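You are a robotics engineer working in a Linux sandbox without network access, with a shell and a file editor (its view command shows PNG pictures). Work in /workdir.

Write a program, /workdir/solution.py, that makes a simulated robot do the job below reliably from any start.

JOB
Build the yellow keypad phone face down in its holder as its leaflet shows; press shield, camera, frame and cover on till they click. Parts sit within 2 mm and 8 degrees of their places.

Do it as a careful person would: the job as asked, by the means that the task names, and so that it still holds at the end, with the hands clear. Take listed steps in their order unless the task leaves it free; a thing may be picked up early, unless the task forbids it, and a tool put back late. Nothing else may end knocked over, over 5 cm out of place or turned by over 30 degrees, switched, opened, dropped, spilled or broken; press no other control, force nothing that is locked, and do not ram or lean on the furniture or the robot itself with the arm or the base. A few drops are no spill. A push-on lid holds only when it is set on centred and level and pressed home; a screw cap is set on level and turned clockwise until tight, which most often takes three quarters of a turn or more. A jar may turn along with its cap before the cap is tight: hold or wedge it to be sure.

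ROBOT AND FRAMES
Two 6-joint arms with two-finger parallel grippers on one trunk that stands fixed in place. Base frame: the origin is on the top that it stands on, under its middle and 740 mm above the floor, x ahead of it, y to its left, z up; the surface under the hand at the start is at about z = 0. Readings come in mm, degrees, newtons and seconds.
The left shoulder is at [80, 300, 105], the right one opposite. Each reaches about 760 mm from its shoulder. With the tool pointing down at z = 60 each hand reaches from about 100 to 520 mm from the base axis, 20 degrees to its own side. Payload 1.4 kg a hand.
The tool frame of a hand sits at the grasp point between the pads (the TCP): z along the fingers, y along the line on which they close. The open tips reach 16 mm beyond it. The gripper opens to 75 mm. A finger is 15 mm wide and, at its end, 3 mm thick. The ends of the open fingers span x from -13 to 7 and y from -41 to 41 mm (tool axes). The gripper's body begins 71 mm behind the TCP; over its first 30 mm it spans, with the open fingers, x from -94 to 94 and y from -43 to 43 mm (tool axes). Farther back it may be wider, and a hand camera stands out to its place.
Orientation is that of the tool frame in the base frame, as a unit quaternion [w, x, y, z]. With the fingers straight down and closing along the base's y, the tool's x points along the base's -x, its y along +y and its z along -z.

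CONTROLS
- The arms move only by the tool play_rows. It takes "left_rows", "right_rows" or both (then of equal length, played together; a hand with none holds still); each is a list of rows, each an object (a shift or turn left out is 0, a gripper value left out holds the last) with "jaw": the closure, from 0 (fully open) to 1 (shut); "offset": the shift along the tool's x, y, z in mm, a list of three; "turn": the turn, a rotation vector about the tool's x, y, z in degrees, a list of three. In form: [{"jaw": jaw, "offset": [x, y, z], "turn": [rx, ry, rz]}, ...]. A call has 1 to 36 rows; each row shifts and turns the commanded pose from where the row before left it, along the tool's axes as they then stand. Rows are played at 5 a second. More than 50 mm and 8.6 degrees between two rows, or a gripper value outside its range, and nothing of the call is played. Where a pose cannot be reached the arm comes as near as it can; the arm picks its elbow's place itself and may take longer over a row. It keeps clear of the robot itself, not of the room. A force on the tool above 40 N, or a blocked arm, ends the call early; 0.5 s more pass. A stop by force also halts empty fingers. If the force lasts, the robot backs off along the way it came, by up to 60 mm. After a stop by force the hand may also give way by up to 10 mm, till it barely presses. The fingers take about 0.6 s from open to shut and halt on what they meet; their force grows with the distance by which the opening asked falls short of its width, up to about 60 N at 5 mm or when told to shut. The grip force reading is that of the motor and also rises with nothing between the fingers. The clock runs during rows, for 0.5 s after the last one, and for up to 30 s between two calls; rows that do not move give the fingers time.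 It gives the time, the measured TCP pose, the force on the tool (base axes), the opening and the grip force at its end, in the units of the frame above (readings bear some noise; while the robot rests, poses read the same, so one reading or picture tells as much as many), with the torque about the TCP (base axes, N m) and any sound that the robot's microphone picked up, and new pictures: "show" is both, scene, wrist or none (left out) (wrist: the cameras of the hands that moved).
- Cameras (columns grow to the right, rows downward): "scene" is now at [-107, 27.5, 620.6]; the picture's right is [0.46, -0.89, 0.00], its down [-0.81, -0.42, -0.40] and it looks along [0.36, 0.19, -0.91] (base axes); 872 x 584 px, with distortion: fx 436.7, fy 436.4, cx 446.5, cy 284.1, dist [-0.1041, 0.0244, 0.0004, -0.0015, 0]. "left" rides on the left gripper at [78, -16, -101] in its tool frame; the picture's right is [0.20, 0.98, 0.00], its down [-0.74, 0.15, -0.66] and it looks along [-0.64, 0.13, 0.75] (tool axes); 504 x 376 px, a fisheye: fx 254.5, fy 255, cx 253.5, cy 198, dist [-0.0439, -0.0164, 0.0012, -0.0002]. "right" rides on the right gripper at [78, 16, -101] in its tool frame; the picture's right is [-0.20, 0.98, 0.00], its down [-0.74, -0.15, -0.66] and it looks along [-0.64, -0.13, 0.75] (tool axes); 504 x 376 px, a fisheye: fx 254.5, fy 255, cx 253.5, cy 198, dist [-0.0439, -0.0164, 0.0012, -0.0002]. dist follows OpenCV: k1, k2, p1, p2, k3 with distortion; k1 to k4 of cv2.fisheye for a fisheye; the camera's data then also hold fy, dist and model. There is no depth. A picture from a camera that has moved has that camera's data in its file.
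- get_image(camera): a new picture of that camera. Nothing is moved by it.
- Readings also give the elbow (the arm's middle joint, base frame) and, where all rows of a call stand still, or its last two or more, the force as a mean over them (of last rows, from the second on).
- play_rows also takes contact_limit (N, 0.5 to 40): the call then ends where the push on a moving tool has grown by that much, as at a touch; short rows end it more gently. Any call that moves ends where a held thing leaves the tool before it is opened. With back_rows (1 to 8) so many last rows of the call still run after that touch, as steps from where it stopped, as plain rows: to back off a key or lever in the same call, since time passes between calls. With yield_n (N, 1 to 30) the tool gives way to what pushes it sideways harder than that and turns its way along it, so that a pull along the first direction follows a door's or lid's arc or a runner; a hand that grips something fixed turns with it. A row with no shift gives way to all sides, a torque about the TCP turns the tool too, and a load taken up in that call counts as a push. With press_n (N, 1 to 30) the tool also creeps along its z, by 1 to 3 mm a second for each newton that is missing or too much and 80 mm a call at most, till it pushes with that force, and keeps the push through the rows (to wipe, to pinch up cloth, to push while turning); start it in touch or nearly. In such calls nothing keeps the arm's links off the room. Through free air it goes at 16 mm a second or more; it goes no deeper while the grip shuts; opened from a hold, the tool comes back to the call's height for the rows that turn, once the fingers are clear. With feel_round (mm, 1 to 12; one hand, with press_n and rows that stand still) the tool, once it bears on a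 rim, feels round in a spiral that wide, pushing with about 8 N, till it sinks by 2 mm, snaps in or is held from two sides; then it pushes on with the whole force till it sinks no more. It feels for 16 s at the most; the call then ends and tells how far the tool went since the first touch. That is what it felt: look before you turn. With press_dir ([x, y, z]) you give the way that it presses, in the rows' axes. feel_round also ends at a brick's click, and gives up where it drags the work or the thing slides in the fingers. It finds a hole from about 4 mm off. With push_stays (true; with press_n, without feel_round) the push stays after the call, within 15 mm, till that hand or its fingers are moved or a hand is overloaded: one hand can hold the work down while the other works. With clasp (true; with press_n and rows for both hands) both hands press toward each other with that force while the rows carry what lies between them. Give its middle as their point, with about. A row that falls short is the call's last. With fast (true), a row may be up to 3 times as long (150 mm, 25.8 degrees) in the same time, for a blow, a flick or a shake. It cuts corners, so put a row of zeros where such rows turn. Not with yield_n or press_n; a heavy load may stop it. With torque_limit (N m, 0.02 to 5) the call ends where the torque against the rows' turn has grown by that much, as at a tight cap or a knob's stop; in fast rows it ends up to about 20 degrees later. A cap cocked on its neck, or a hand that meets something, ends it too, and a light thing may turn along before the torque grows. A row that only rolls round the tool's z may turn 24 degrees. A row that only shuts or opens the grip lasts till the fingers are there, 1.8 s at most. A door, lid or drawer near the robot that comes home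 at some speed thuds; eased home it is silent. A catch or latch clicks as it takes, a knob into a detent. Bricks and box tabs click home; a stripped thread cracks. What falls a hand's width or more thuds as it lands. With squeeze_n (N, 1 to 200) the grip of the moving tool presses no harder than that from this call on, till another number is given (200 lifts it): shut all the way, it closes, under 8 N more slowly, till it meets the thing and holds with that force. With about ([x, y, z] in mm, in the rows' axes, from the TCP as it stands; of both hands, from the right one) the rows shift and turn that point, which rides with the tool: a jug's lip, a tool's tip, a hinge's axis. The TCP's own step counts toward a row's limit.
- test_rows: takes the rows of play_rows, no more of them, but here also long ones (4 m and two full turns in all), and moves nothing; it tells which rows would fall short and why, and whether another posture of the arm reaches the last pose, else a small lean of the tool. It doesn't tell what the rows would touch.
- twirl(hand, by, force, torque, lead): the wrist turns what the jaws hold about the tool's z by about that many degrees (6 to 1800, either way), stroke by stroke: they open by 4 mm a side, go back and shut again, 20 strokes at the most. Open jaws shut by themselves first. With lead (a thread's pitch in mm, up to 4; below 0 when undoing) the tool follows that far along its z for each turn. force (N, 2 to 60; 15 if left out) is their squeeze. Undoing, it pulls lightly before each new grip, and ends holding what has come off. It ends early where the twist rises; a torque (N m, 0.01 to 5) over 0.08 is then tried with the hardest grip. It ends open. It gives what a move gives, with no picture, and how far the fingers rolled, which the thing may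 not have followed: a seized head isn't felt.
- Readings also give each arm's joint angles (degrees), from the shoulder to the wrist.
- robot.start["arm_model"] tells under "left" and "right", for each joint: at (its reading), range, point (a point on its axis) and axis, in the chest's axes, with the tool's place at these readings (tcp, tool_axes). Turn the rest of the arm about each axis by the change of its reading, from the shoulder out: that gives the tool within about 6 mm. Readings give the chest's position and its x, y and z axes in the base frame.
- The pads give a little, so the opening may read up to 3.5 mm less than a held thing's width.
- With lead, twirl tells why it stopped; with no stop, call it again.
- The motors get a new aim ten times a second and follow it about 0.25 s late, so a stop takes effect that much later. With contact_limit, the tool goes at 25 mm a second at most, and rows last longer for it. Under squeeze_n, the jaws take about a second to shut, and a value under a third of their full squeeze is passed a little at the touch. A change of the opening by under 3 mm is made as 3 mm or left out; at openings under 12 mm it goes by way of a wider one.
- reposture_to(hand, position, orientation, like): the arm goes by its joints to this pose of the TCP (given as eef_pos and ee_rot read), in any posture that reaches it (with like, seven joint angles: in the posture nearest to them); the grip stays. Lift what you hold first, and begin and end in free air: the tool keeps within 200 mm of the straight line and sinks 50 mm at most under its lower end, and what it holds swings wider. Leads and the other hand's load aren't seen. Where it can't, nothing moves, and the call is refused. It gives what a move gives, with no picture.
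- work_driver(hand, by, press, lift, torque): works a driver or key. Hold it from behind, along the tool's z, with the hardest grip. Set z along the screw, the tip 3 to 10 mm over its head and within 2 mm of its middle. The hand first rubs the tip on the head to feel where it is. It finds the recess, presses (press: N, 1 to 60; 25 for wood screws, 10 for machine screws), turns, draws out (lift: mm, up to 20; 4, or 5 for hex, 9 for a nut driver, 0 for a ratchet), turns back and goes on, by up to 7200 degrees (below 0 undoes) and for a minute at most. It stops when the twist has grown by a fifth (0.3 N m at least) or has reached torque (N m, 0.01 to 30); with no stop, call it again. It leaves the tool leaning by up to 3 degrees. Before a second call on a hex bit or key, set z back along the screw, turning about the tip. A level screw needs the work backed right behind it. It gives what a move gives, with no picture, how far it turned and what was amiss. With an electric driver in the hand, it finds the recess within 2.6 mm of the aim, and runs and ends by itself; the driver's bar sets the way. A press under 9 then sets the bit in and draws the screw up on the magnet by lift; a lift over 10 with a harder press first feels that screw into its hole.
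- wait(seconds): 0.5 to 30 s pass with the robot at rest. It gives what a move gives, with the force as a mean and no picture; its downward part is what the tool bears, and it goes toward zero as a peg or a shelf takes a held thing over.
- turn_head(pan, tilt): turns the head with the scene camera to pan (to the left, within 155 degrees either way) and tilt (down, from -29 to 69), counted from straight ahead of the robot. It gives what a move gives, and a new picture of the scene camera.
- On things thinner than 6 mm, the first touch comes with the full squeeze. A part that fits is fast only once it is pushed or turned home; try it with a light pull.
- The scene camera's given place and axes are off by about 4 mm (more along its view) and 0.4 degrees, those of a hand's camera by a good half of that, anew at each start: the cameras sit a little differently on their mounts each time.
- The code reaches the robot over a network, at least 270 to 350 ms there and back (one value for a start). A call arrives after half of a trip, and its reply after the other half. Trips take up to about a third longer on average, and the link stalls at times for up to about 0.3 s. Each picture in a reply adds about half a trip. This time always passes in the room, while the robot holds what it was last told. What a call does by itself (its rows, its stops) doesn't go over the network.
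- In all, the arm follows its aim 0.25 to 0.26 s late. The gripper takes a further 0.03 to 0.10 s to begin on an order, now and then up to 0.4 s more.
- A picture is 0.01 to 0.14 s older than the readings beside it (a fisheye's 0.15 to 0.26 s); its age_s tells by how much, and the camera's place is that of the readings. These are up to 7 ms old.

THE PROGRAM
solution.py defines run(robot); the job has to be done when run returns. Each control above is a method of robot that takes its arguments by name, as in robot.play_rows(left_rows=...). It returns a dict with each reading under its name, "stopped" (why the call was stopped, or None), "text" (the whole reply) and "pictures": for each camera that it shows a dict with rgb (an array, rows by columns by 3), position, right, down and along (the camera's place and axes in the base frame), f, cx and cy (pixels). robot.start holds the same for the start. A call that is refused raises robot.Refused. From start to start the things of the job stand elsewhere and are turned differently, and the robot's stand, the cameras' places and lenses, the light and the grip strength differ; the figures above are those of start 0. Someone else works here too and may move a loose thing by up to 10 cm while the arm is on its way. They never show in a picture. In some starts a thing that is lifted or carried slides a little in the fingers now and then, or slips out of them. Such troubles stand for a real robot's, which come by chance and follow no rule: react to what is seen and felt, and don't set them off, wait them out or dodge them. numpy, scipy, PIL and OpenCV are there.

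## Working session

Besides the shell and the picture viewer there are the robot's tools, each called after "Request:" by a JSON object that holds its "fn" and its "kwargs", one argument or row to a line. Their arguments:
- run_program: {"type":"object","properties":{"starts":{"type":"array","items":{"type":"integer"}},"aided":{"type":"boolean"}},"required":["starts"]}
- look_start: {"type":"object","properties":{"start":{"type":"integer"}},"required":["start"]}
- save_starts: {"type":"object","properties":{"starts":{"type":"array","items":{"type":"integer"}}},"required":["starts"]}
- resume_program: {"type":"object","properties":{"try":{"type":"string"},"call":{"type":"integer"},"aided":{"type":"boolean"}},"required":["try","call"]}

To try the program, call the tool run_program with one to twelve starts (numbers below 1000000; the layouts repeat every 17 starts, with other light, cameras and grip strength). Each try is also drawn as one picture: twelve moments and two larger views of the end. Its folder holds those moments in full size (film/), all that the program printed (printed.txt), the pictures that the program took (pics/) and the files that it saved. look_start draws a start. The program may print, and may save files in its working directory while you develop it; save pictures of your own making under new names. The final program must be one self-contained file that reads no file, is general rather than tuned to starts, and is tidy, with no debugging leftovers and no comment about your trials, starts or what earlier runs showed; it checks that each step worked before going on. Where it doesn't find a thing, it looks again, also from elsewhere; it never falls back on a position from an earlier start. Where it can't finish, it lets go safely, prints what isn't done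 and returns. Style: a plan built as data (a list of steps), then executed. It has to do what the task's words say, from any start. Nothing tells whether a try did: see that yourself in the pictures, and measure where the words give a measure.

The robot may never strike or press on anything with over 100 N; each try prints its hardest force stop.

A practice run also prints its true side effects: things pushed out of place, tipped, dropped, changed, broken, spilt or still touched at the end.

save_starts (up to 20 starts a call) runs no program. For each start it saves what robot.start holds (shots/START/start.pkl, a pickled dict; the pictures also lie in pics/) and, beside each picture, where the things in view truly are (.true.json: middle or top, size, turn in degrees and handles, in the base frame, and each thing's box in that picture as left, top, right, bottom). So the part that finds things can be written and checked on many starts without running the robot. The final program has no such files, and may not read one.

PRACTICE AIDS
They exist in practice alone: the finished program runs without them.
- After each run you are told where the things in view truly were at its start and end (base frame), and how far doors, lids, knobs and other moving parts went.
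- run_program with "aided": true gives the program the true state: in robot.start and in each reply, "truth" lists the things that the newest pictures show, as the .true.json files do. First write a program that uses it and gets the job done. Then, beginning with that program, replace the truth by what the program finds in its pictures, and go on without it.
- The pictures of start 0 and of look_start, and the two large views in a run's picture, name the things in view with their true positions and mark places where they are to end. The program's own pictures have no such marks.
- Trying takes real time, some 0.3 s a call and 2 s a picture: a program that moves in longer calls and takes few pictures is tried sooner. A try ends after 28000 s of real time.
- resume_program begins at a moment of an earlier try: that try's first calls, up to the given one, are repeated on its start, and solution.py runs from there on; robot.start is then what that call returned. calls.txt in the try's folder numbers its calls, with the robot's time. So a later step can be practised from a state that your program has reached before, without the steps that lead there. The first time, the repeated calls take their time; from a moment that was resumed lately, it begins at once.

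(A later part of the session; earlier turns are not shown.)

```bash
cd /workdir; mkdir -p tmp; python3 -c "
from PIL import Image
ims=[Image.open(f'shots/{i}/pics/000_scene.png') for i in range(17)]
for k in range(0,17,4):
    W=Image.new('RGB',(872*2,584*2))
    for j,im in enumerate(ims[k:k+4]):
        W.paste(im,((j%2)*872,(j//2)*584))
    W.save(f'tmp/sc{k}.png')
"
python3 - <<'E'
import json,glob
for i in range(17):
    d={}
    for c in ['scene','left','right']:
        for t in json.load(open(f'/workdir/shots/{i}/pics/000_{c}.true.json'))['things']:
            d[t['name']]=t
    print(i)
    for n,t in d.items(): print('   ',n,t['centre'],t['size'],t['yaw'],t['tilt'],t['foot_top_z'], {k:v for k,v in t.items() if k not in ('name','centre','size','yaw','tilt','foot_top_z','box')})
E
```

```text
0
    front shell [295.0, 276.0, 18.0] [56.0, 134.0, 9.0] -74.0 0 [13.0, 22.0] {}
    rubber keypad [273.0, 41.0, 16.0] [45.0, 47.0, 5.0] -87.0 0 [13.0, 18.0] {}
    display module [162.0, 165.0, 2.0] [42.0, 52.0, 4.0] -85.0 0 [0.0, 4.0] {}
    blue earpiece [255.0, -37.0, 15.0] [16.0, 8.0, 4.0] -87.0 0 [13.0, 17.0] {}
    circuit board [271.0, 359.0, 15.0] [48.0, 125.0, 3.0] -74.0 0 [13.0, 16.0] {}
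    torch lamp [457.0, -27.0, 8.0] [8.0, 8.0, 4.0] 88.0 0 [6.0, 10.0] {}
    vibration motor [405.0, -29.0, 16.0] [7.0, 15.0, 5.0] -87.0 0 [13.0, 18.0] {}
    ringer speaker [445.0, -27.0, 15.0] [22.0, 15.0, 5.0] -87.0 0 [13.0, 18.0] {}
    sim card [483.0, -25.0, 13.0] [25.0, 15.0, 1.0] -87.0 0 [13.0, 14.0] {}
    green battery [441.0, 50.0, 16.0] [38.0, 56.0, 5.0] -87.0 0 [13.0, 18.0] {}
    shield can [425.0, 242.0, 2.0] [26.0, 18.0, 4.0] -6.0 0 [0.0, 4.0] {}
    square camera [330.0, -33.0, 15.0] [9.0, 9.0, 4.0] -87.0 0 [13.0, 17.0] {}
    inner frame [247.0, 442.0, 18.0] [56.0, 134.0, 9.0] -74.0 0 [13.0, 22.0] {}
    battery cover [222.0, 524.0, 17.0] [56.0, 134.0, 7.0] -74.0 0 [13.0, 20.0] {}
    screen bracket [425.0, -264.0, 9.0] [171.0, 32.0, 18.0] -90.0 0 [0.0, 18.0] {}
    dimmer knob [365.0, -242.0, 9.0] [22.0, 22.0, 17.0] -90.0 0 [0.0, 17.0] {}
1
    front shell [387.0, 94.0, 18.0] [56.0, 134.0, 9.0] -84.0 0 [13.0, 22.0] {}
    rubber keypad [184.0, -143.0, 16.0] [45.0, 47.0, 5.0] -94.0 0 [13.0, 18.0] {}
    display module [455.0, -30.0, 6.0] [42.0, 52.0, 4.0] -140.0 12 [0.0, 12.0] {}
    blue earpiece [156.0, -218.0, 15.0] [16.0, 8.0, 4.0] -94.0 0 [13.0, 17.0] {}
    circuit board [378.0, 179.0, 15.0] [48.0, 125.0, 3.0] -84.0 0 [13.0, 16.0] {}
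    torch lamp [347.0, -212.0, 8.0] [8.0, 8.0, 4.0] -12.0 0 [6.0, 10.0] {}
    vibration motor [306.0, -228.0, 16.0] [7.0, 15.0, 5.0] -94.0 0 [13.0, 18.0] {}
    ringer speaker [346.0, -231.0, 15.0] [22.0, 15.0, 5.0] -94.0 0 [13.0, 18.0] {}
    sim card [384.0, -233.0, 13.0] [25.0, 15.0, 1.0] -94.0 0 [13.0, 14.0] {}
    green battery [351.0, -154.0, 16.0] [38.0, 56.0, 5.0] -94.0 0 [13.0, 18.0] {}
    shield can [230.0, 27.0, 2.0] [26.0, 18.0, 4.0] 141.0 0 [0.0, 4.0] {}
    square camera [231.0, -223.0, 15.0] [9.0, 9.0, 4.0] -94.0 0 [13.0, 17.0] {}
    inner frame [369.0, 265.0, 18.0] [56.0, 134.0, 9.0] -84.0 0 [13.0, 22.0] {}
    battery cover [361.0, 351.0, 17.0] [56.0, 134.0, 7.0] -84.0 0 [13.0, 20.0] {}
    zoom lens [330.0, -372.0, 48.0] [44.0, 44.0, 95.0] -90.0 0 [0.0, 95.0] {}
    housing rack [374.0, 222.0, 7.0] [340.0, 160.0, 13.0] -84.0 0 [0.0, 13.0] {}
2
    front shell [331.0, 293.0, 18.0] [56.0, 134.0, 9.0] -77.0 0 [13.0, 22.0] {}
    rubber keypad [275.0, 70.0, 16.0] [45.0, 47.0, 5.0] -90.0 0 [13.0, 18.0] {}
    display module [500.0, -19.0, 10.0] [42.0, 52.0, 4.0] 174.0 23 [0.0, 20.0] {}
    blue earpiece [253.0, -7.0, 15.0] [16.0, 8.0, 4.0] -90.0 0 [13.0, 17.0] {}
    circuit board [311.0, 377.0, 15.0] [48.0, 125.0, 3.0] -77.0 0 [13.0, 16.0] {}
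    torch lamp [512.0, 253.0, 2.0] [8.0, 8.0, 4.0] -177.0 0 [0.0, 4.0] {}
    vibration motor [403.0, -7.0, 16.0] [7.0, 15.0, 5.0] -90.0 0 [13.0, 18.0] {}
    ringer speaker [443.0, -7.0, 15.0] [22.0, 15.0, 5.0] -90.0 0 [13.0, 18.0] {}
    sim card [482.0, -7.0, 16.0] [25.0, 15.0, 1.0] -90.0 23 [12.0, 19.0] {}
    green battery [443.0, 70.0, 16.0] [38.0, 56.0, 5.0] -90.0 0 [13.0, 18.0] {}
    shield can [118.0, 17.0, 2.0] [26.0, 18.0, 4.0] -123.0 0 [0.0, 4.0] {}
    square camera [328.0, -7.0, 15.0] [9.0, 9.0, 4.0] -90.0 0 [13.0, 17.0] {}
    inner frame [292.0, 461.0, 18.0] [56.0, 134.0, 9.0] -77.0 0 [13.0, 22.0] {}
    battery cover [272.0, 544.0, 17.0] [56.0, 134.0, 7.0] -77.0 0 [13.0, 20.0] {}
    screen bracket [425.0, -264.0, 9.0] [171.0, 32.0, 18.0] -90.0 0 [0.0, 18.0] {}
    dimmer knob [365.0, -242.0, 9.0] [22.0, 22.0, 17.0] -90.0 0 [0.0, 17.0] {}
3
    front shell [370.0, -18.0, 18.0] [56.0, 134.0, 9.0] -88.0 0 [13.0, 22.0] {}
    rubber keypad [277.0, -243.0, 16.0] [45.0, 47.0, 5.0] -91.0 0 [13.0, 18.0] {}
    display module [182.0, -55.0, 2.0] [42.0, 52.0, 4.0] -36.0 0 [0.0, 4.0] {}
    blue earpiece [254.0, -319.0, 15.0] [16.0, 8.0, 4.0] -91.0 0 [13.0, 17.0] {}
    circuit board [367.0, 68.0, 15.0] [48.0, 125.0, 3.0] -88.0 0 [13.0, 16.0] {}
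    torch lamp [205.0, -221.0, 2.0] [8.0, 8.0, 4.0] -97.0 0 [0.0, 4.0] {}
    vibration motor [404.0, -321.0, 16.0] [7.0, 15.0, 5.0] -91.0 0 [13.0, 18.0] {}
    ringer speaker [444.0, -322.0, 15.0] [22.0, 15.0, 5.0] -91.0 0 [13.0, 18.0] {}
    sim card [482.0, -322.0, 13.0] [25.0, 15.0, 1.0] -91.0 0 [13.0, 14.0] {}
    green battery [445.0, -245.0, 16.0] [38.0, 56.0, 5.0] -91.0 0 [13.0, 18.0] {}
    shield can [211.0, -121.0, 2.0] [26.0, 18.0, 4.0] -55.0 0 [0.0, 4.0] {}
    square camera [329.0, -320.0, 15.0] [9.0, 9.0, 4.0] -91.0 0 [13.0, 17.0] {}
    inner frame [365.0, 154.0, 18.0] [56.0, 134.0, 9.0] -88.0 0 [13.0, 22.0] {}
    battery cover [362.0, 240.0, 17.0] [56.0, 134.0, 7.0] -88.0 0 [13.0, 20.0] {}
    small parts rack [367.0, -279.0, 7.0] [136.0, 270.0, 13.0] -91.0 0 [0.0, 13.0] {}
    sim tray packet [305.0, 375.0, 14.0] [85.0, 52.0, 28.0] -15.0 0 [0.0, 28.0] {}
4
    front shell [368.0, 91.0, 18.0] [56.0, 134.0, 9.0] -92.0 0 [13.0, 22.0] {}
    rubber keypad [202.0, -132.0, 16.0] [45.0, 47.0, 5.0] -87.0 0 [13.0, 18.0] {}
    display module [135.0, -206.0, 5.0] [42.0, 52.0, 4.0] 100.0 6 [0.0, 10.0] {}
    blue earpiece [183.0, -210.0, 15.0] [16.0, 8.0, 4.0] -87.0 0 [13.0, 17.0] {}
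    circuit board [371.0, 177.0, 15.0] [48.0, 125.0, 3.0] -92.0 0 [13.0, 16.0] {}
    torch lamp [485.0, -22.0, 2.0] [8.0, 8.0, 4.0] -89.0 0 [0.0, 4.0] {}
    vibration motor [333.0, -203.0, 16.0] [7.0, 15.0, 5.0] -87.0 0 [13.0, 18.0] {}
    ringer speaker [373.0, -201.0, 15.0] [22.0, 15.0, 5.0] -87.0 0 [13.0, 18.0] {}
    sim card [411.0, -200.0, 13.0] [25.0, 15.0, 1.0] -87.0 0 [13.0, 14.0] {}
    green battery [370.0, -125.0, 16.0] [38.0, 56.0, 5.0] -87.0 0 [13.0, 18.0] {}
    shield can [483.0, -122.0, 2.0] [26.0, 18.0, 4.0] 33.0 0 [0.0, 4.0] {}
    square camera [258.0, -206.0, 15.0] [9.0, 9.0, 4.0] -87.0 0 [13.0, 17.0] {}
    inner frame [374.0, 263.0, 18.0] [56.0, 134.0, 9.0] -92.0 0 [13.0, 22.0] {}
    battery cover [377.0, 349.0, 17.0] [56.0, 134.0, 7.0] -92.0 0 [13.0, 20.0] {}
    zoom lens [330.0, -372.0, 48.0] [44.0, 44.0, 95.0] -90.0 0 [0.0, 95.0] {}
    housing rack [373.0, 220.0, 7.0] [340.0, 160.0, 13.0] -92.0 0 [0.0, 13.0] {}
5
    front shell [218.0, 36.0, 18.0] [56.0, 134.0, 9.0] -100.0 0 [13.0, 22.0] {}
    rubber keypad [264.0, -170.0, 16.0] [45.0, 47.0, 5.0] -90.0 0 [13.0, 18.0] {}
    display module [125.0, -135.0, 2.0] [42.0, 52.0, 4.0] -56.0 0 [0.0, 4.0] {}
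    blue earpiece [242.0, -247.0, 15.0] [16.0, 8.0, 4.0] -90.0 0 [13.0, 17.0] {}
    circuit board [232.0, 120.0, 15.0] [48.0, 125.0, 3.0] -100.0 0 [13.0, 16.0] {}
    torch lamp [189.0, -299.0, 2.0] [8.0, 8.0, 4.0] -135.0 0 [0.0, 4.0] {}
    vibration motor [392.0, -248.0, 16.0] [7.0, 15.0, 5.0] -90.0 0 [13.0, 18.0] {}
    ringer speaker [432.0, -248.0, 15.0] [22.0, 15.0, 5.0] -90.0 0 [13.0, 18.0] {}
    sim card [470.0, -248.0, 13.0] [25.0, 15.0, 1.0] -90.0 0 [13.0, 14.0] {}
    green battery [432.0, -171.0, 16.0] [38.0, 56.0, 5.0] -90.0 0 [13.0, 18.0] {}
    shield can [252.0, -270.0, 8.0] [26.0, 18.0, 4.0] 86.0 0 [6.0, 10.0] {}
    square camera [317.0, -248.0, 15.0] [9.0, 9.0, 4.0] -90.0 0 [13.0, 17.0] {}
    inner frame [247.0, 205.0, 18.0] [56.0, 134.0, 9.0] -100.0 0 [13.0, 22.0] {}
    battery cover [261.0, 290.0, 17.0] [56.0, 134.0, 7.0] -100.0 0 [13.0, 20.0] {}
    clamp nut [315.0, -355.0, 12.0] [36.0, 36.0, 23.0] -90.0 0 [0.0, 23.0] {}
    small parts rack [354.0, -206.0, 7.0] [136.0, 270.0, 13.0] -90.0 0 [0.0, 13.0] {}
6
    front shell [416.0, -39.0, 18.0] [56.0, 134.0, 9.0] -92.0 0 [13.0, 22.0] {}
    rubber keypad [283.0, -230.0, 16.0] [45.0, 47.0, 5.0] -91.0 0 [13.0, 18.0] {}
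    display module [122.0, -184.0, 2.0] [42.0, 52.0, 4.0] -43.0 0 [0.0, 4.0] {}
    blue earpiece [260.0, -307.0, 15.0] [16.0, 8.0, 4.0] -91.0 0 [13.0, 17.0] {}
    circuit board [418.0, 47.0, 15.0] [48.0, 125.0, 3.0] -92.0 0 [13.0, 16.0] {}
    torch lamp [408.0, 9.0, 8.0] [8.0, 8.0, 4.0] 17.0 0 [6.0, 10.0] {}
    vibration motor [410.0, -309.0, 16.0] [7.0, 15.0, 5.0] -91.0 0 [13.0, 18.0] {}
    ringer speaker [450.0, -309.0, 15.0] [22.0, 15.0, 5.0] -91.0 0 [13.0, 18.0] {}
    sim card [488.0, -310.0, 13.0] [25.0, 15.0, 1.0] -91.0 0 [13.0, 14.0] {}
    green battery [451.0, -232.0, 16.0] [38.0, 56.0, 5.0] -91.0 0 [13.0, 18.0] {}
    shield can [483.0, -332.0, 8.0] [26.0, 18.0, 4.0] -36.0 0 [6.0, 10.0] {}
    square camera [335.0, -308.0, 15.0] [9.0, 9.0, 4.0] -91.0 0 [13.0, 17.0] {}
    inner frame [420.0, 133.0, 18.0] [56.0, 134.0, 9.0] -92.0 0 [13.0, 22.0] {}
    battery cover [423.0, 219.0, 17.0] [56.0, 134.0, 7.0] -92.0 0 [13.0, 20.0] {}
    small parts rack [372.0, -266.0, 7.0] [136.0, 270.0, 13.0] -91.0 0 [0.0, 13.0] {}
    sim tray packet [305.0, 375.0, 14.0] [85.0, 52.0, 28.0] -15.0 0 [0.0, 28.0] {}
7
    front shell [302.0, 115.0, 18.0] [56.0, 134.0, 9.0] -70.0 0 [13.0, 22.0] {}
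    rubber keypad [275.0, -130.0, 16.0] [45.0, 47.0, 5.0] -90.0 0 [13.0, 18.0] {}
    display module [180.0, -50.0, 2.0] [42.0, 52.0, 4.0] 91.0 0 [0.0, 4.0] {}
    blue earpiece [253.0, -207.0, 15.0] [16.0, 8.0, 4.0] -90.0 0 [13.0, 17.0] {}
    circuit board [273.0, 196.0, 15.0] [48.0, 125.0, 3.0] -70.0 0 [13.0, 16.0] {}
    torch lamp [446.0, 8.0, 2.0] [8.0, 8.0, 4.0] -40.0 0 [0.0, 4.0] {}
    vibration motor [403.0, -207.0, 16.0] [7.0, 15.0, 5.0] -90.0 0 [13.0, 18.0] {}
    ringer speaker [443.0, -207.0, 15.0] [22.0, 15.0, 5.0] -90.0 0 [13.0, 18.0] {}
    sim card [481.0, -207.0, 13.0] [25.0, 15.0, 1.0] -90.0 0 [13.0, 14.0] {}
    green battery [443.0, -130.0, 16.0] [38.0, 56.0, 5.0] -90.0 0 [13.0, 18.0] {}
    shield can [496.0, 28.0, 2.0] [26.0, 18.0, 4.0] 4.0 0 [0.0, 4.0] {}
    square camera [328.0, -207.0, 15.0] [9.0, 9.0, 4.0] -90.0 0 [13.0, 17.0] {}
    inner frame [244.0, 277.0, 18.0] [56.0, 134.0, 9.0] -70.0 0 [13.0, 22.0] {}
    battery cover [215.0, 358.0, 17.0] [56.0, 134.0, 7.0] -70.0 0 [13.0, 20.0] {}
    zoom lens [330.0, -372.0, 48.0] [44.0, 44.0, 95.0] -90.0 0 [0.0, 95.0] {}
    clamp nut [315.0, -305.0, 12.0] [36.0, 36.0, 23.0] -90.0 0 [0.0, 23.0] {}
8
    front shell [259.0, -18.0, 18.0] [56.0, 134.0, 9.0] -79.0 0 [13.0, 22.0] {}
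    rubber keypad [290.0, -231.0, 16.0] [45.0, 47.0, 5.0] -98.0 0 [13.0, 18.0] {}
    display module [374.0, -263.0, 14.0] [42.0, 52.0, 4.0] 117.0 12 [6.0, 23.0] {}
    blue earpiece [258.0, -304.0, 15.0] [16.0, 8.0, 4.0] -98.0 0 [13.0, 17.0] {}
    circuit board [242.0, 66.0, 15.0] [48.0, 125.0, 3.0] -79.0 0 [13.0, 16.0] {}
    torch lamp [489.0, -120.0, 2.0] [8.0, 8.0, 4.0] -32.0 0 [0.0, 4.0] {}
    vibration motor [406.0, -324.0, 16.0] [7.0, 15.0, 5.0] -98.0 0 [13.0, 18.0] {}
    ringer speaker [446.0, -330.0, 15.0] [22.0, 15.0, 5.0] -98.0 0 [13.0, 18.0] {}
    sim card [484.0, -335.0, 13.0] [25.0, 15.0, 1.0] -98.0 0 [13.0, 14.0] {}
    green battery [456.0, -254.0, 16.0] [38.0, 56.0, 5.0] -98.0 0 [13.0, 18.0] {}
    shield can [471.0, -354.0, 11.0] [26.0, 18.0, 4.0] 1.0 30 [4.0, 19.0] {}
    square camera [332.0, -314.0, 15.0] [9.0, 9.0, 4.0] -98.0 0 [13.0, 17.0] {}
    inner frame [225.0, 151.0, 18.0] [56.0, 134.0, 9.0] -79.0 0 [13.0, 22.0] {}
    battery cover [208.0, 235.0, 17.0] [56.0, 134.0, 7.0] -79.0 0 [13.0, 20.0] {}
    small parts rack [374.0, -278.0, 7.0] [136.0, 270.0, 13.0] -98.0 0 [0.0, 13.0] {}
    sim tray packet [305.0, 375.0, 14.0] [85.0, 52.0, 28.0] -15.0 0 [0.0, 28.0] {}
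9
    front shell [411.0, 99.0, 18.0] [56.0, 134.0, 9.0] -86.0 0 [13.0, 22.0] {}
    rubber keypad [174.0, -121.0, 16.0] [45.0, 47.0, 5.0] -93.0 0 [13.0, 18.0] {}
    display module [224.0, 34.0, 2.0] [42.0, 52.0, 4.0] -152.0 0 [0.0, 4.0] {}
    blue earpiece [149.0, -197.0, 15.0] [16.0, 8.0, 4.0] -93.0 0 [13.0, 17.0] {}
    circuit board [405.0, 185.0, 15.0] [48.0, 125.0, 3.0] -86.0 0 [13.0, 16.0] {}
    torch lamp [445.0, -80.0, 2.0] [8.0, 8.0, 4.0] 87.0 0 [0.0, 4.0] {}
    vibration motor [299.0, -203.0, 16.0] [7.0, 15.0, 5.0] -93.0 0 [13.0, 18.0] {}
    ringer speaker [338.0, -205.0, 15.0] [22.0, 15.0, 5.0] -93.0 0 [13.0, 18.0] {}
    sim card [376.0, -207.0, 13.0] [25.0, 15.0, 1.0] -93.0 0 [13.0, 14.0] {}
    green battery [342.0, -128.0, 16.0] [38.0, 56.0, 5.0] -93.0 0 [13.0, 18.0] {}
    shield can [486.0, -42.0, 2.0] [26.0, 18.0, 4.0] 74.0 0 [0.0, 4.0] {}
    square camera [224.0, -200.0, 15.0] [9.0, 9.0, 4.0] -93.0 0 [13.0, 17.0] {}
    inner frame [398.0, 271.0, 18.0] [56.0, 134.0, 9.0] -86.0 0 [13.0, 22.0] {}
    battery cover [392.0, 357.0, 17.0] [56.0, 134.0, 7.0] -86.0 0 [13.0, 20.0] {}
    housing rack [402.0, 228.0, 7.0] [340.0, 160.0, 13.0] -86.0 0 [0.0, 13.0] {}
    zoom lens [330.0, -372.0, 48.0] [44.0, 44.0, 95.0] -90.0 0 [0.0, 95.0] {}
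10
    front shell [324.0, 299.0, 18.0] [56.0, 134.0, 9.0] -100.0 0 [13.0, 22.0] {}
    rubber keypad [265.0, 42.0, 16.0] [45.0, 47.0, 5.0] -88.0 0 [13.0, 18.0] {}
    display module [156.0, 266.0, 2.0] [42.0, 52.0, 4.0] 23.0 0 [0.0, 4.0] {}
    blue earpiece [246.0, -36.0, 15.0] [16.0, 8.0, 4.0] -88.0 0 [13.0, 17.0] {}
    circuit board [339.0, 384.0, 15.0] [48.0, 125.0, 3.0] -100.0 0 [13.0, 16.0] {}
    torch lamp [228.0, -54.0, 8.0] [8.0, 8.0, 4.0] -1.0 0 [6.0, 10.0] {}
    vibration motor [396.0, -30.0, 16.0] [7.0, 15.0, 5.0] -88.0 0 [13.0, 18.0] {}
    ringer speaker [436.0, -29.0, 15.0] [22.0, 15.0, 5.0] -88.0 0 [13.0, 18.0] {}
    sim card [474.0, -28.0, 13.0] [25.0, 15.0, 1.0] -88.0 0 [13.0, 14.0] {}
    green battery [433.0, 48.0, 16.0] [38.0, 56.0, 5.0] -88.0 0 [13.0, 18.0] {}
    shield can [122.0, 89.0, 2.0] [26.0, 18.0, 4.0] 2.0 0 [0.0, 4.0] {}
    square camera [321.0, -33.0, 15.0] [9.0, 9.0, 4.0] -88.0 0 [13.0, 17.0] {}
    inner frame [354.0, 469.0, 18.0] [56.0, 134.0, 9.0] -100.0 0 [13.0, 22.0] {}
    battery cover [369.0, 553.0, 17.0] [56.0, 134.0, 7.0] -100.0 0 [13.0, 20.0] {}
    screen bracket [425.0, -264.0, 9.0] [171.0, 32.0, 18.0] -90.0 0 [0.0, 18.0] {}
    dimmer knob [365.0, -242.0, 9.0] [22.0, 22.0, 17.0] -90.0 0 [0.0, 17.0] {}
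11
    front shell [386.0, 108.0, 18.0] [56.0, 134.0, 9.0] -84.0 0 [13.0, 22.0] {}
    rubber keypad [277.0, -144.0, 16.0] [45.0, 47.0, 5.0] -82.0 0 [13.0, 18.0] {}
    display module [480.0, -18.0, 2.0] [42.0, 52.0, 4.0] 47.0 0 [0.0, 4.0] {}
    blue earpiece [266.0, -224.0, 15.0] [16.0, 8.0, 4.0] -82.0 0 [13.0, 17.0] {}
    circuit board [378.0, 194.0, 15.0] [48.0, 125.0, 3.0] -84.0 0 [13.0, 16.0] {}
    torch lamp [186.0, -78.0, 2.0] [8.0, 8.0, 4.0] 144.0 0 [0.0, 4.0] {}
    vibration motor [414.0, -203.0, 16.0] [7.0, 15.0, 5.0] -82.0 0 [13.0, 18.0] {}
    ringer speaker [454.0, -198.0, 15.0] [22.0, 15.0, 5.0] -82.0 0 [13.0, 18.0] {}
    sim card [492.0, -193.0, 13.0] [25.0, 15.0, 1.0] -82.0 0 [13.0, 14.0] {}
    green battery [443.0, -122.0, 16.0] [38.0, 56.0, 5.0] -82.0 0 [13.0, 18.0] {}
    shield can [241.0, 109.0, 2.0] [26.0, 18.0, 4.0] 115.0 0 [0.0, 4.0] {}
    square camera [340.0, -214.0, 15.0] [9.0, 9.0, 4.0] -82.0 0 [13.0, 17.0] {}
    inner frame [369.0, 279.0, 18.0] [56.0, 134.0, 9.0] -84.0 0 [13.0, 22.0] {}
    battery cover [360.0, 365.0, 17.0] [56.0, 134.0, 7.0] -84.0 0 [13.0, 20.0] {}
    zoom lens [330.0, -372.0, 48.0] [44.0, 44.0, 95.0] -90.0 0 [0.0, 95.0] {}
    housing rack [373.0, 237.0, 7.0] [340.0, 160.0, 13.0] -84.0 0 [0.0, 13.0] {}
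12
    front shell [248.0, -8.0, 18.0] [56.0, 134.0, 9.0] -87.0 0 [13.0, 22.0] {}
    rubber keypad [275.0, -230.0, 16.0] [45.0, 47.0, 5.0] -90.0 0 [13.0, 18.0] {}
    display module [414.0, -402.0, 2.0] [42.0, 52.0, 4.0] 174.0 0 [0.0, 4.0] {}
    blue earpiece [253.0, -307.0, 15.0] [16.0, 8.0, 4.0] -90.0 0 [13.0, 17.0] {}
    circuit board [244.0, 77.0, 15.0] [48.0, 125.0, 3.0] -87.0 0 [13.0, 16.0] {}
    torch lamp [169.0, -113.0, 2.0] [8.0, 8.0, 4.0] 22.0 0 [0.0, 4.0] {}
    vibration motor [403.0, -307.0, 16.0] [7.0, 15.0, 5.0] -90.0 0 [13.0, 18.0] {}
    ringer speaker [443.0, -307.0, 15.0] [22.0, 15.0, 5.0] -90.0 0 [13.0, 18.0] {}
    sim card [481.0, -307.0, 13.0] [25.0, 15.0, 1.0] -90.0 0 [13.0, 14.0] {}
    green battery [443.0, -230.0, 16.0] [38.0, 56.0, 5.0] -90.0 0 [13.0, 18.0] {}
    shield can [445.0, -92.0, 2.0] [26.0, 18.0, 4.0] -63.0 0 [0.0, 4.0] {}
    square camera [328.0, -307.0, 15.0] [9.0, 9.0, 4.0] -90.0 0 [13.0, 17.0] {}
    inner frame [239.0, 163.0, 18.0] [56.0, 134.0, 9.0] -87.0 0 [13.0, 22.0] {}
    battery cover [235.0, 249.0, 17.0] [56.0, 134.0, 7.0] -87.0 0 [13.0, 20.0] {}
    small parts rack [365.0, -265.0, 7.0] [136.0, 270.0, 13.0] -90.0 0 [0.0, 13.0] {}
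    sim tray packet [305.0, 375.0, 14.0] [85.0, 52.0, 28.0] -15.0 0 [0.0, 28.0] {}
13
    front shell [295.0, 268.0, 18.0] [56.0, 134.0, 9.0] -86.0 0 [13.0, 22.0] {}
    rubber keypad [204.0, 52.0, 16.0] [45.0, 47.0, 5.0] -86.0 0 [13.0, 18.0] {}
    display module [466.0, 289.0, 2.0] [42.0, 52.0, 4.0] 165.0 0 [0.0, 4.0] {}
    blue earpiece [188.0, -27.0, 15.0] [16.0, 8.0, 4.0] -86.0 0 [13.0, 17.0] {}
    circuit board [289.0, 353.0, 15.0] [48.0, 125.0, 3.0] -86.0 0 [13.0, 16.0] {}
    torch lamp [290.0, 19.0, 8.0] [8.0, 8.0, 4.0] -111.0 0 [6.0, 10.0] {}
    vibration motor [337.0, -17.0, 16.0] [7.0, 15.0, 5.0] -86.0 0 [13.0, 18.0] {}
    ringer speaker [377.0, -14.0, 15.0] [22.0, 15.0, 5.0] -86.0 0 [13.0, 18.0] {}
    sim card [415.0, -11.0, 13.0] [25.0, 15.0, 1.0] -86.0 0 [13.0, 14.0] {}
    green battery [372.0, 63.0, 16.0] [38.0, 56.0, 5.0] -86.0 0 [13.0, 18.0] {}
    shield can [406.0, -118.0, 2.0] [26.0, 18.0, 4.0] 31.0 0 [0.0, 4.0] {}
    square camera [262.0, -22.0, 15.0] [9.0, 9.0, 4.0] -86.0 0 [13.0, 17.0] {}
    inner frame [284.0, 439.0, 18.0] [56.0, 134.0, 9.0] -86.0 0 [13.0, 22.0] {}
    battery cover [278.0, 525.0, 17.0] [56.0, 134.0, 7.0] -86.0 0 [13.0, 20.0] {}
    screen bracket [425.0, -264.0, 9.0] [171.0, 32.0, 18.0] -90.0 0 [0.0, 18.0] {}
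    dimmer knob [365.0, -242.0, 9.0] [22.0, 22.0, 17.0] -90.0 0 [0.0, 17.0] {}
14
    front shell [214.0, 11.0, 18.0] [56.0, 134.0, 9.0] -101.0 0 [13.0, 22.0] {}
    rubber keypad [277.0, -222.0, 16.0] [45.0, 47.0, 5.0] -95.0 0 [13.0, 18.0] {}
    display module [407.0, 33.0, 2.0] [42.0, 52.0, 4.0] -98.0 0 [0.0, 4.0] {}
    blue earpiece [248.0, -297.0, 15.0] [16.0, 8.0, 4.0] -95.0 0 [13.0, 17.0] {}
    circuit board [230.0, 95.0, 15.0] [48.0, 125.0, 3.0] -101.0 0 [13.0, 16.0] {}
    vibration motor [398.0, -310.0, 16.0] [7.0, 15.0, 5.0] -95.0 0 [13.0, 18.0] {}
    ringer speaker [438.0, -313.0, 15.0] [22.0, 15.0, 5.0] -95.0 0 [13.0, 18.0] {}
    sim card [476.0, -317.0, 13.0] [25.0, 15.0, 1.0] -95.0 0 [13.0, 14.0] {}
    green battery [445.0, -237.0, 16.0] [38.0, 56.0, 5.0] -95.0 0 [13.0, 18.0] {}
    shield can [416.0, -377.0, 2.0] [26.0, 18.0, 4.0] -29.0 0 [0.0, 4.0] {}
    square camera [323.0, -303.0, 15.0] [9.0, 9.0, 4.0] -95.0 0 [13.0, 17.0] {}
    inner frame [246.0, 180.0, 18.0] [56.0, 134.0, 9.0] -101.0 0 [13.0, 22.0] {}
    battery cover [262.0, 264.0, 17.0] [56.0, 134.0, 7.0] -101.0 0 [13.0, 20.0] {}
    small parts rack [364.0, -265.0, 7.0] [136.0, 270.0, 13.0] -95.0 0 [0.0, 13.0] {}
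    sim tray packet [305.0, 375.0, 14.0] [85.0, 52.0, 28.0] -15.0 0 [0.0, 28.0] {}
    clamp nut [315.0, -405.0, 12.0] [36.0, 36.0, 23.0] -90.0 0 [0.0, 23.0] {}
15
    front shell [256.0, -31.0, 18.0] [56.0, 134.0, 9.0] -93.0 0 [13.0, 22.0] {}
    rubber keypad [288.0, -230.0, 16.0] [45.0, 47.0, 5.0] -91.0 0 [13.0, 18.0] {}
    display module [164.0, -205.0, 2.0] [42.0, 52.0, 4.0] -173.0 0 [0.0, 4.0] {}
    blue earpiece [265.0, -307.0, 15.0] [16.0, 8.0, 4.0] -91.0 0 [13.0, 17.0] {}
    circuit board [260.0, 55.0, 15.0] [48.0, 125.0, 3.0] -93.0 0 [13.0, 16.0] {}
    vibration motor [415.0, -309.0, 16.0] [7.0, 15.0, 5.0] -91.0 0 [13.0, 18.0] {}
    ringer speaker [455.0, -310.0, 15.0] [22.0, 15.0, 5.0] -91.0 0 [13.0, 18.0] {}
    sim card [493.0, -311.0, 13.0] [25.0, 15.0, 1.0] -91.0 0 [13.0, 14.0] {}
    green battery [456.0, -233.0, 16.0] [38.0, 56.0, 5.0] -91.0 0 [13.0, 18.0] {}
    shield can [388.0, -77.0, 2.0] [26.0, 18.0, 4.0] 13.0 0 [0.0, 4.0] {}
    square camera [340.0, -308.0, 15.0] [9.0, 9.0, 4.0] -91.0 0 [13.0, 17.0] {}
    inner frame [265.0, 141.0, 18.0] [56.0, 134.0, 9.0] -93.0 0 [13.0, 22.0] {}
    battery cover [269.0, 227.0, 17.0] [56.0, 134.0, 7.0] -93.0 0 [13.0, 20.0] {}
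    small parts rack [378.0, -267.0, 7.0] [136.0, 270.0, 13.0] -91.0 0 [0.0, 13.0] {}
    sim tray packet [305.0, 375.0, 14.0] [85.0, 52.0, 28.0] -15.0 0 [0.0, 28.0] {}
    clamp nut [315.0, -405.0, 12.0] [36.0, 36.0, 23.0] -90.0 0 [0.0, 23.0] {}
16
    front shell [367.0, 93.0, 18.0] [56.0, 134.0, 9.0] -94.0 0 [13.0, 22.0] {}
    rubber keypad [275.0, -130.0, 16.0] [45.0, 47.0, 5.0] -90.0 0 [13.0, 18.0] {}
    display module [390.0, -301.0, 2.0] [42.0, 52.0, 4.0] 111.0 0 [0.0, 4.0] {}
    blue earpiece [253.0, -207.0, 15.0] [16.0, 8.0, 4.0] -90.0 0 [13.0, 17.0] {}
    circuit board [374.0, 179.0, 15.0] [48.0, 125.0, 3.0] -94.0 0 [13.0, 16.0] {}
    torch lamp [288.0, 29.0, 2.0] [8.0, 8.0, 4.0] -23.0 0 [0.0, 4.0] {}
    vibration motor [403.0, -207.0, 16.0] [7.0, 15.0, 5.0] -90.0 0 [13.0, 18.0] {}
    ringer speaker [443.0, -207.0, 15.0] [22.0, 15.0, 5.0] -90.0 0 [13.0, 18.0] {}
    sim card [481.0, -207.0, 13.0] [25.0, 15.0, 1.0] -90.0 0 [13.0, 14.0] {}
    green battery [443.0, -130.0, 16.0] [38.0, 56.0, 5.0] -90.0 0 [13.0, 18.0] {}
    shield can [226.0, 48.0, 2.0] [26.0, 18.0, 4.0] 112.0 0 [0.0, 4.0] {}
    square camera [328.0, -207.0, 15.0] [9.0, 9.0, 4.0] -90.0 0 [13.0, 17.0] {}
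    inner frame [381.0, 264.0, 18.0] [56.0, 134.0, 9.0] -94.0 0 [13.0, 22.0] {}
    battery cover [387.0, 350.0, 17.0] [56.0, 134.0, 7.0] -94.0 0 [13.0, 20.0] {}
    zoom lens [330.0, -372.0, 48.0] [44.0, 44.0, 95.0] -90.0 0 [0.0, 95.0] {}
    housing rack [377.0, 221.0, 7.0] [340.0, 160.0, 13.0] -94.0 0 [0.0, 13.0] {}
```

View /workdir/tmp/sc0.png

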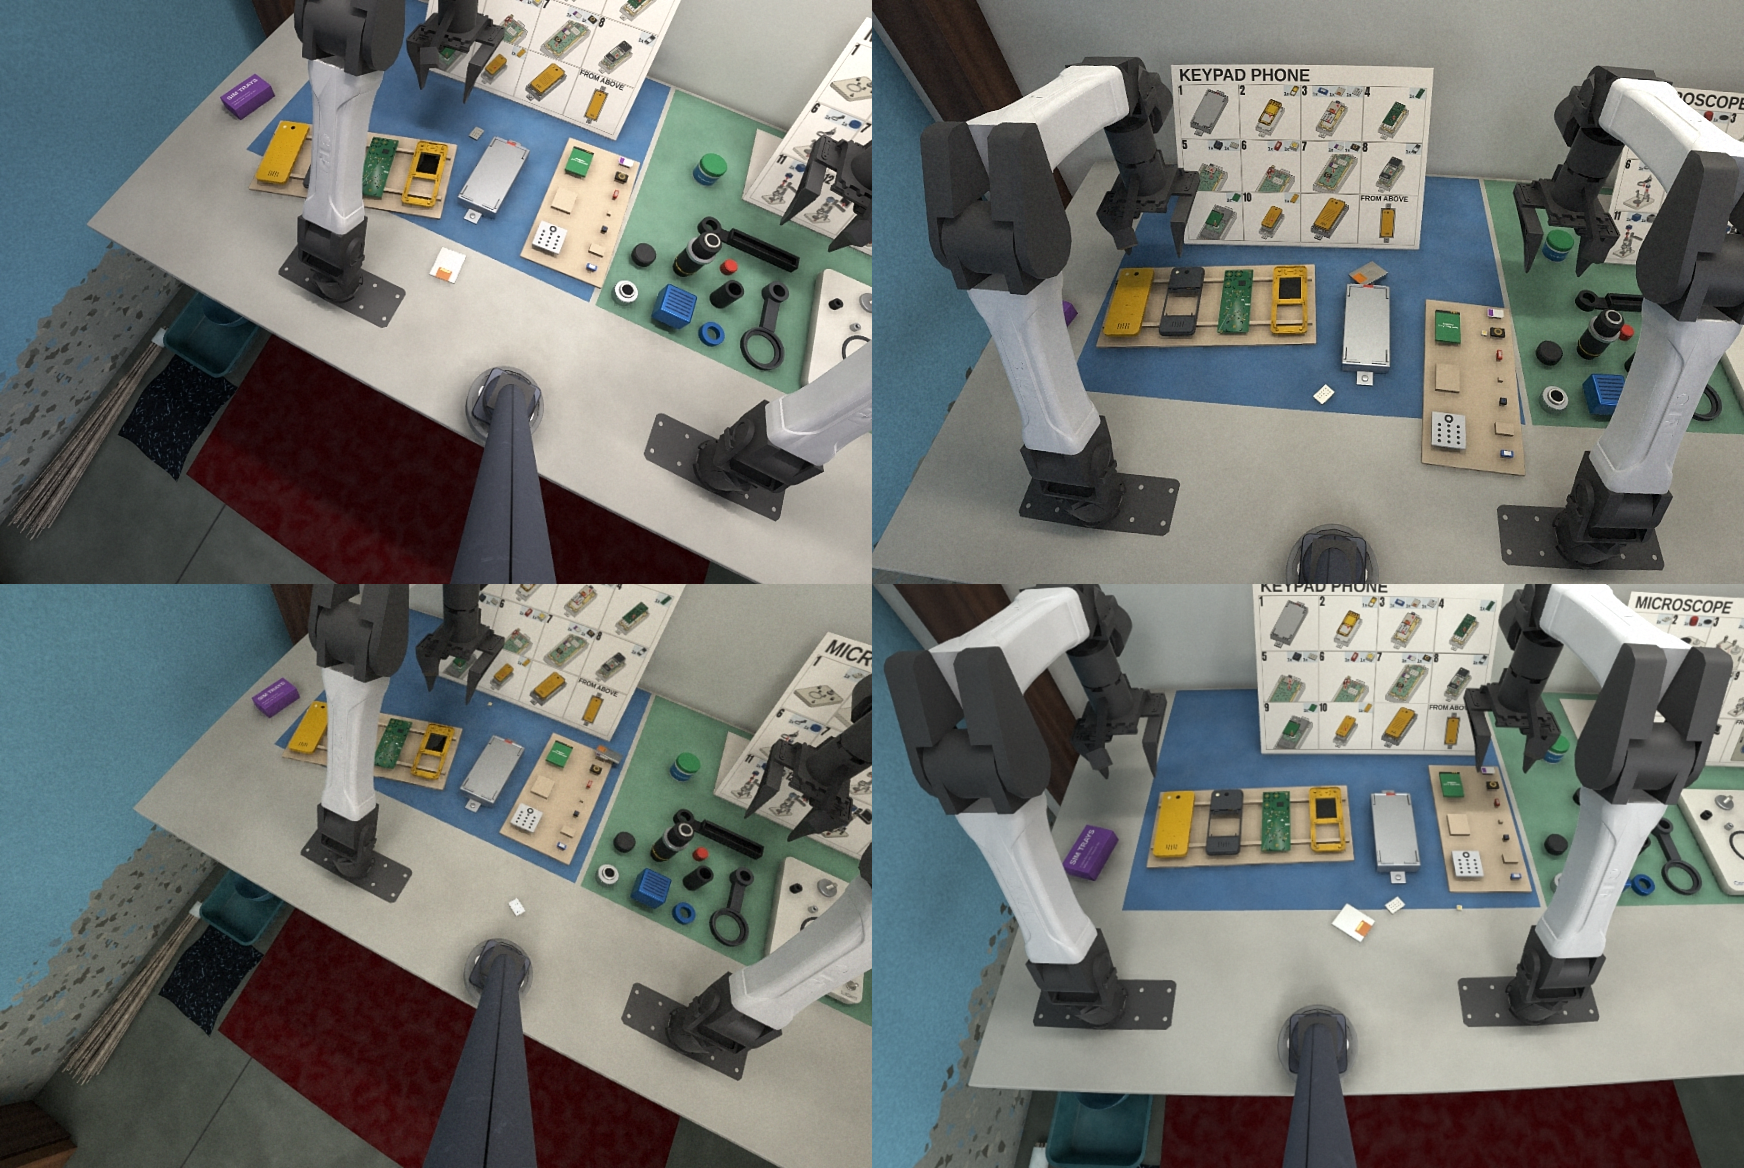

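```bash
cd /workdir; python3 -c "
from PIL import Image
ims=[Image.open(f'shots/{i}/pics/000_scene.png') for i in range(4,17)]
W=Image.new('RGB',(620*3,400*5))
for j,im in enumerate(ims):
    W.paste(im.crop((180,40,800,440)),((j%3)*620,(j//3)*400))
W.save('tmp/scall.png')
im=Image.open('shots/1/pics/000_scene.png').crop((290,55,580,260)).resize((290*5,205*5),Image.LANCZOS); im.save('tmp/leaf.png')
"
```

```text
(no output)
```

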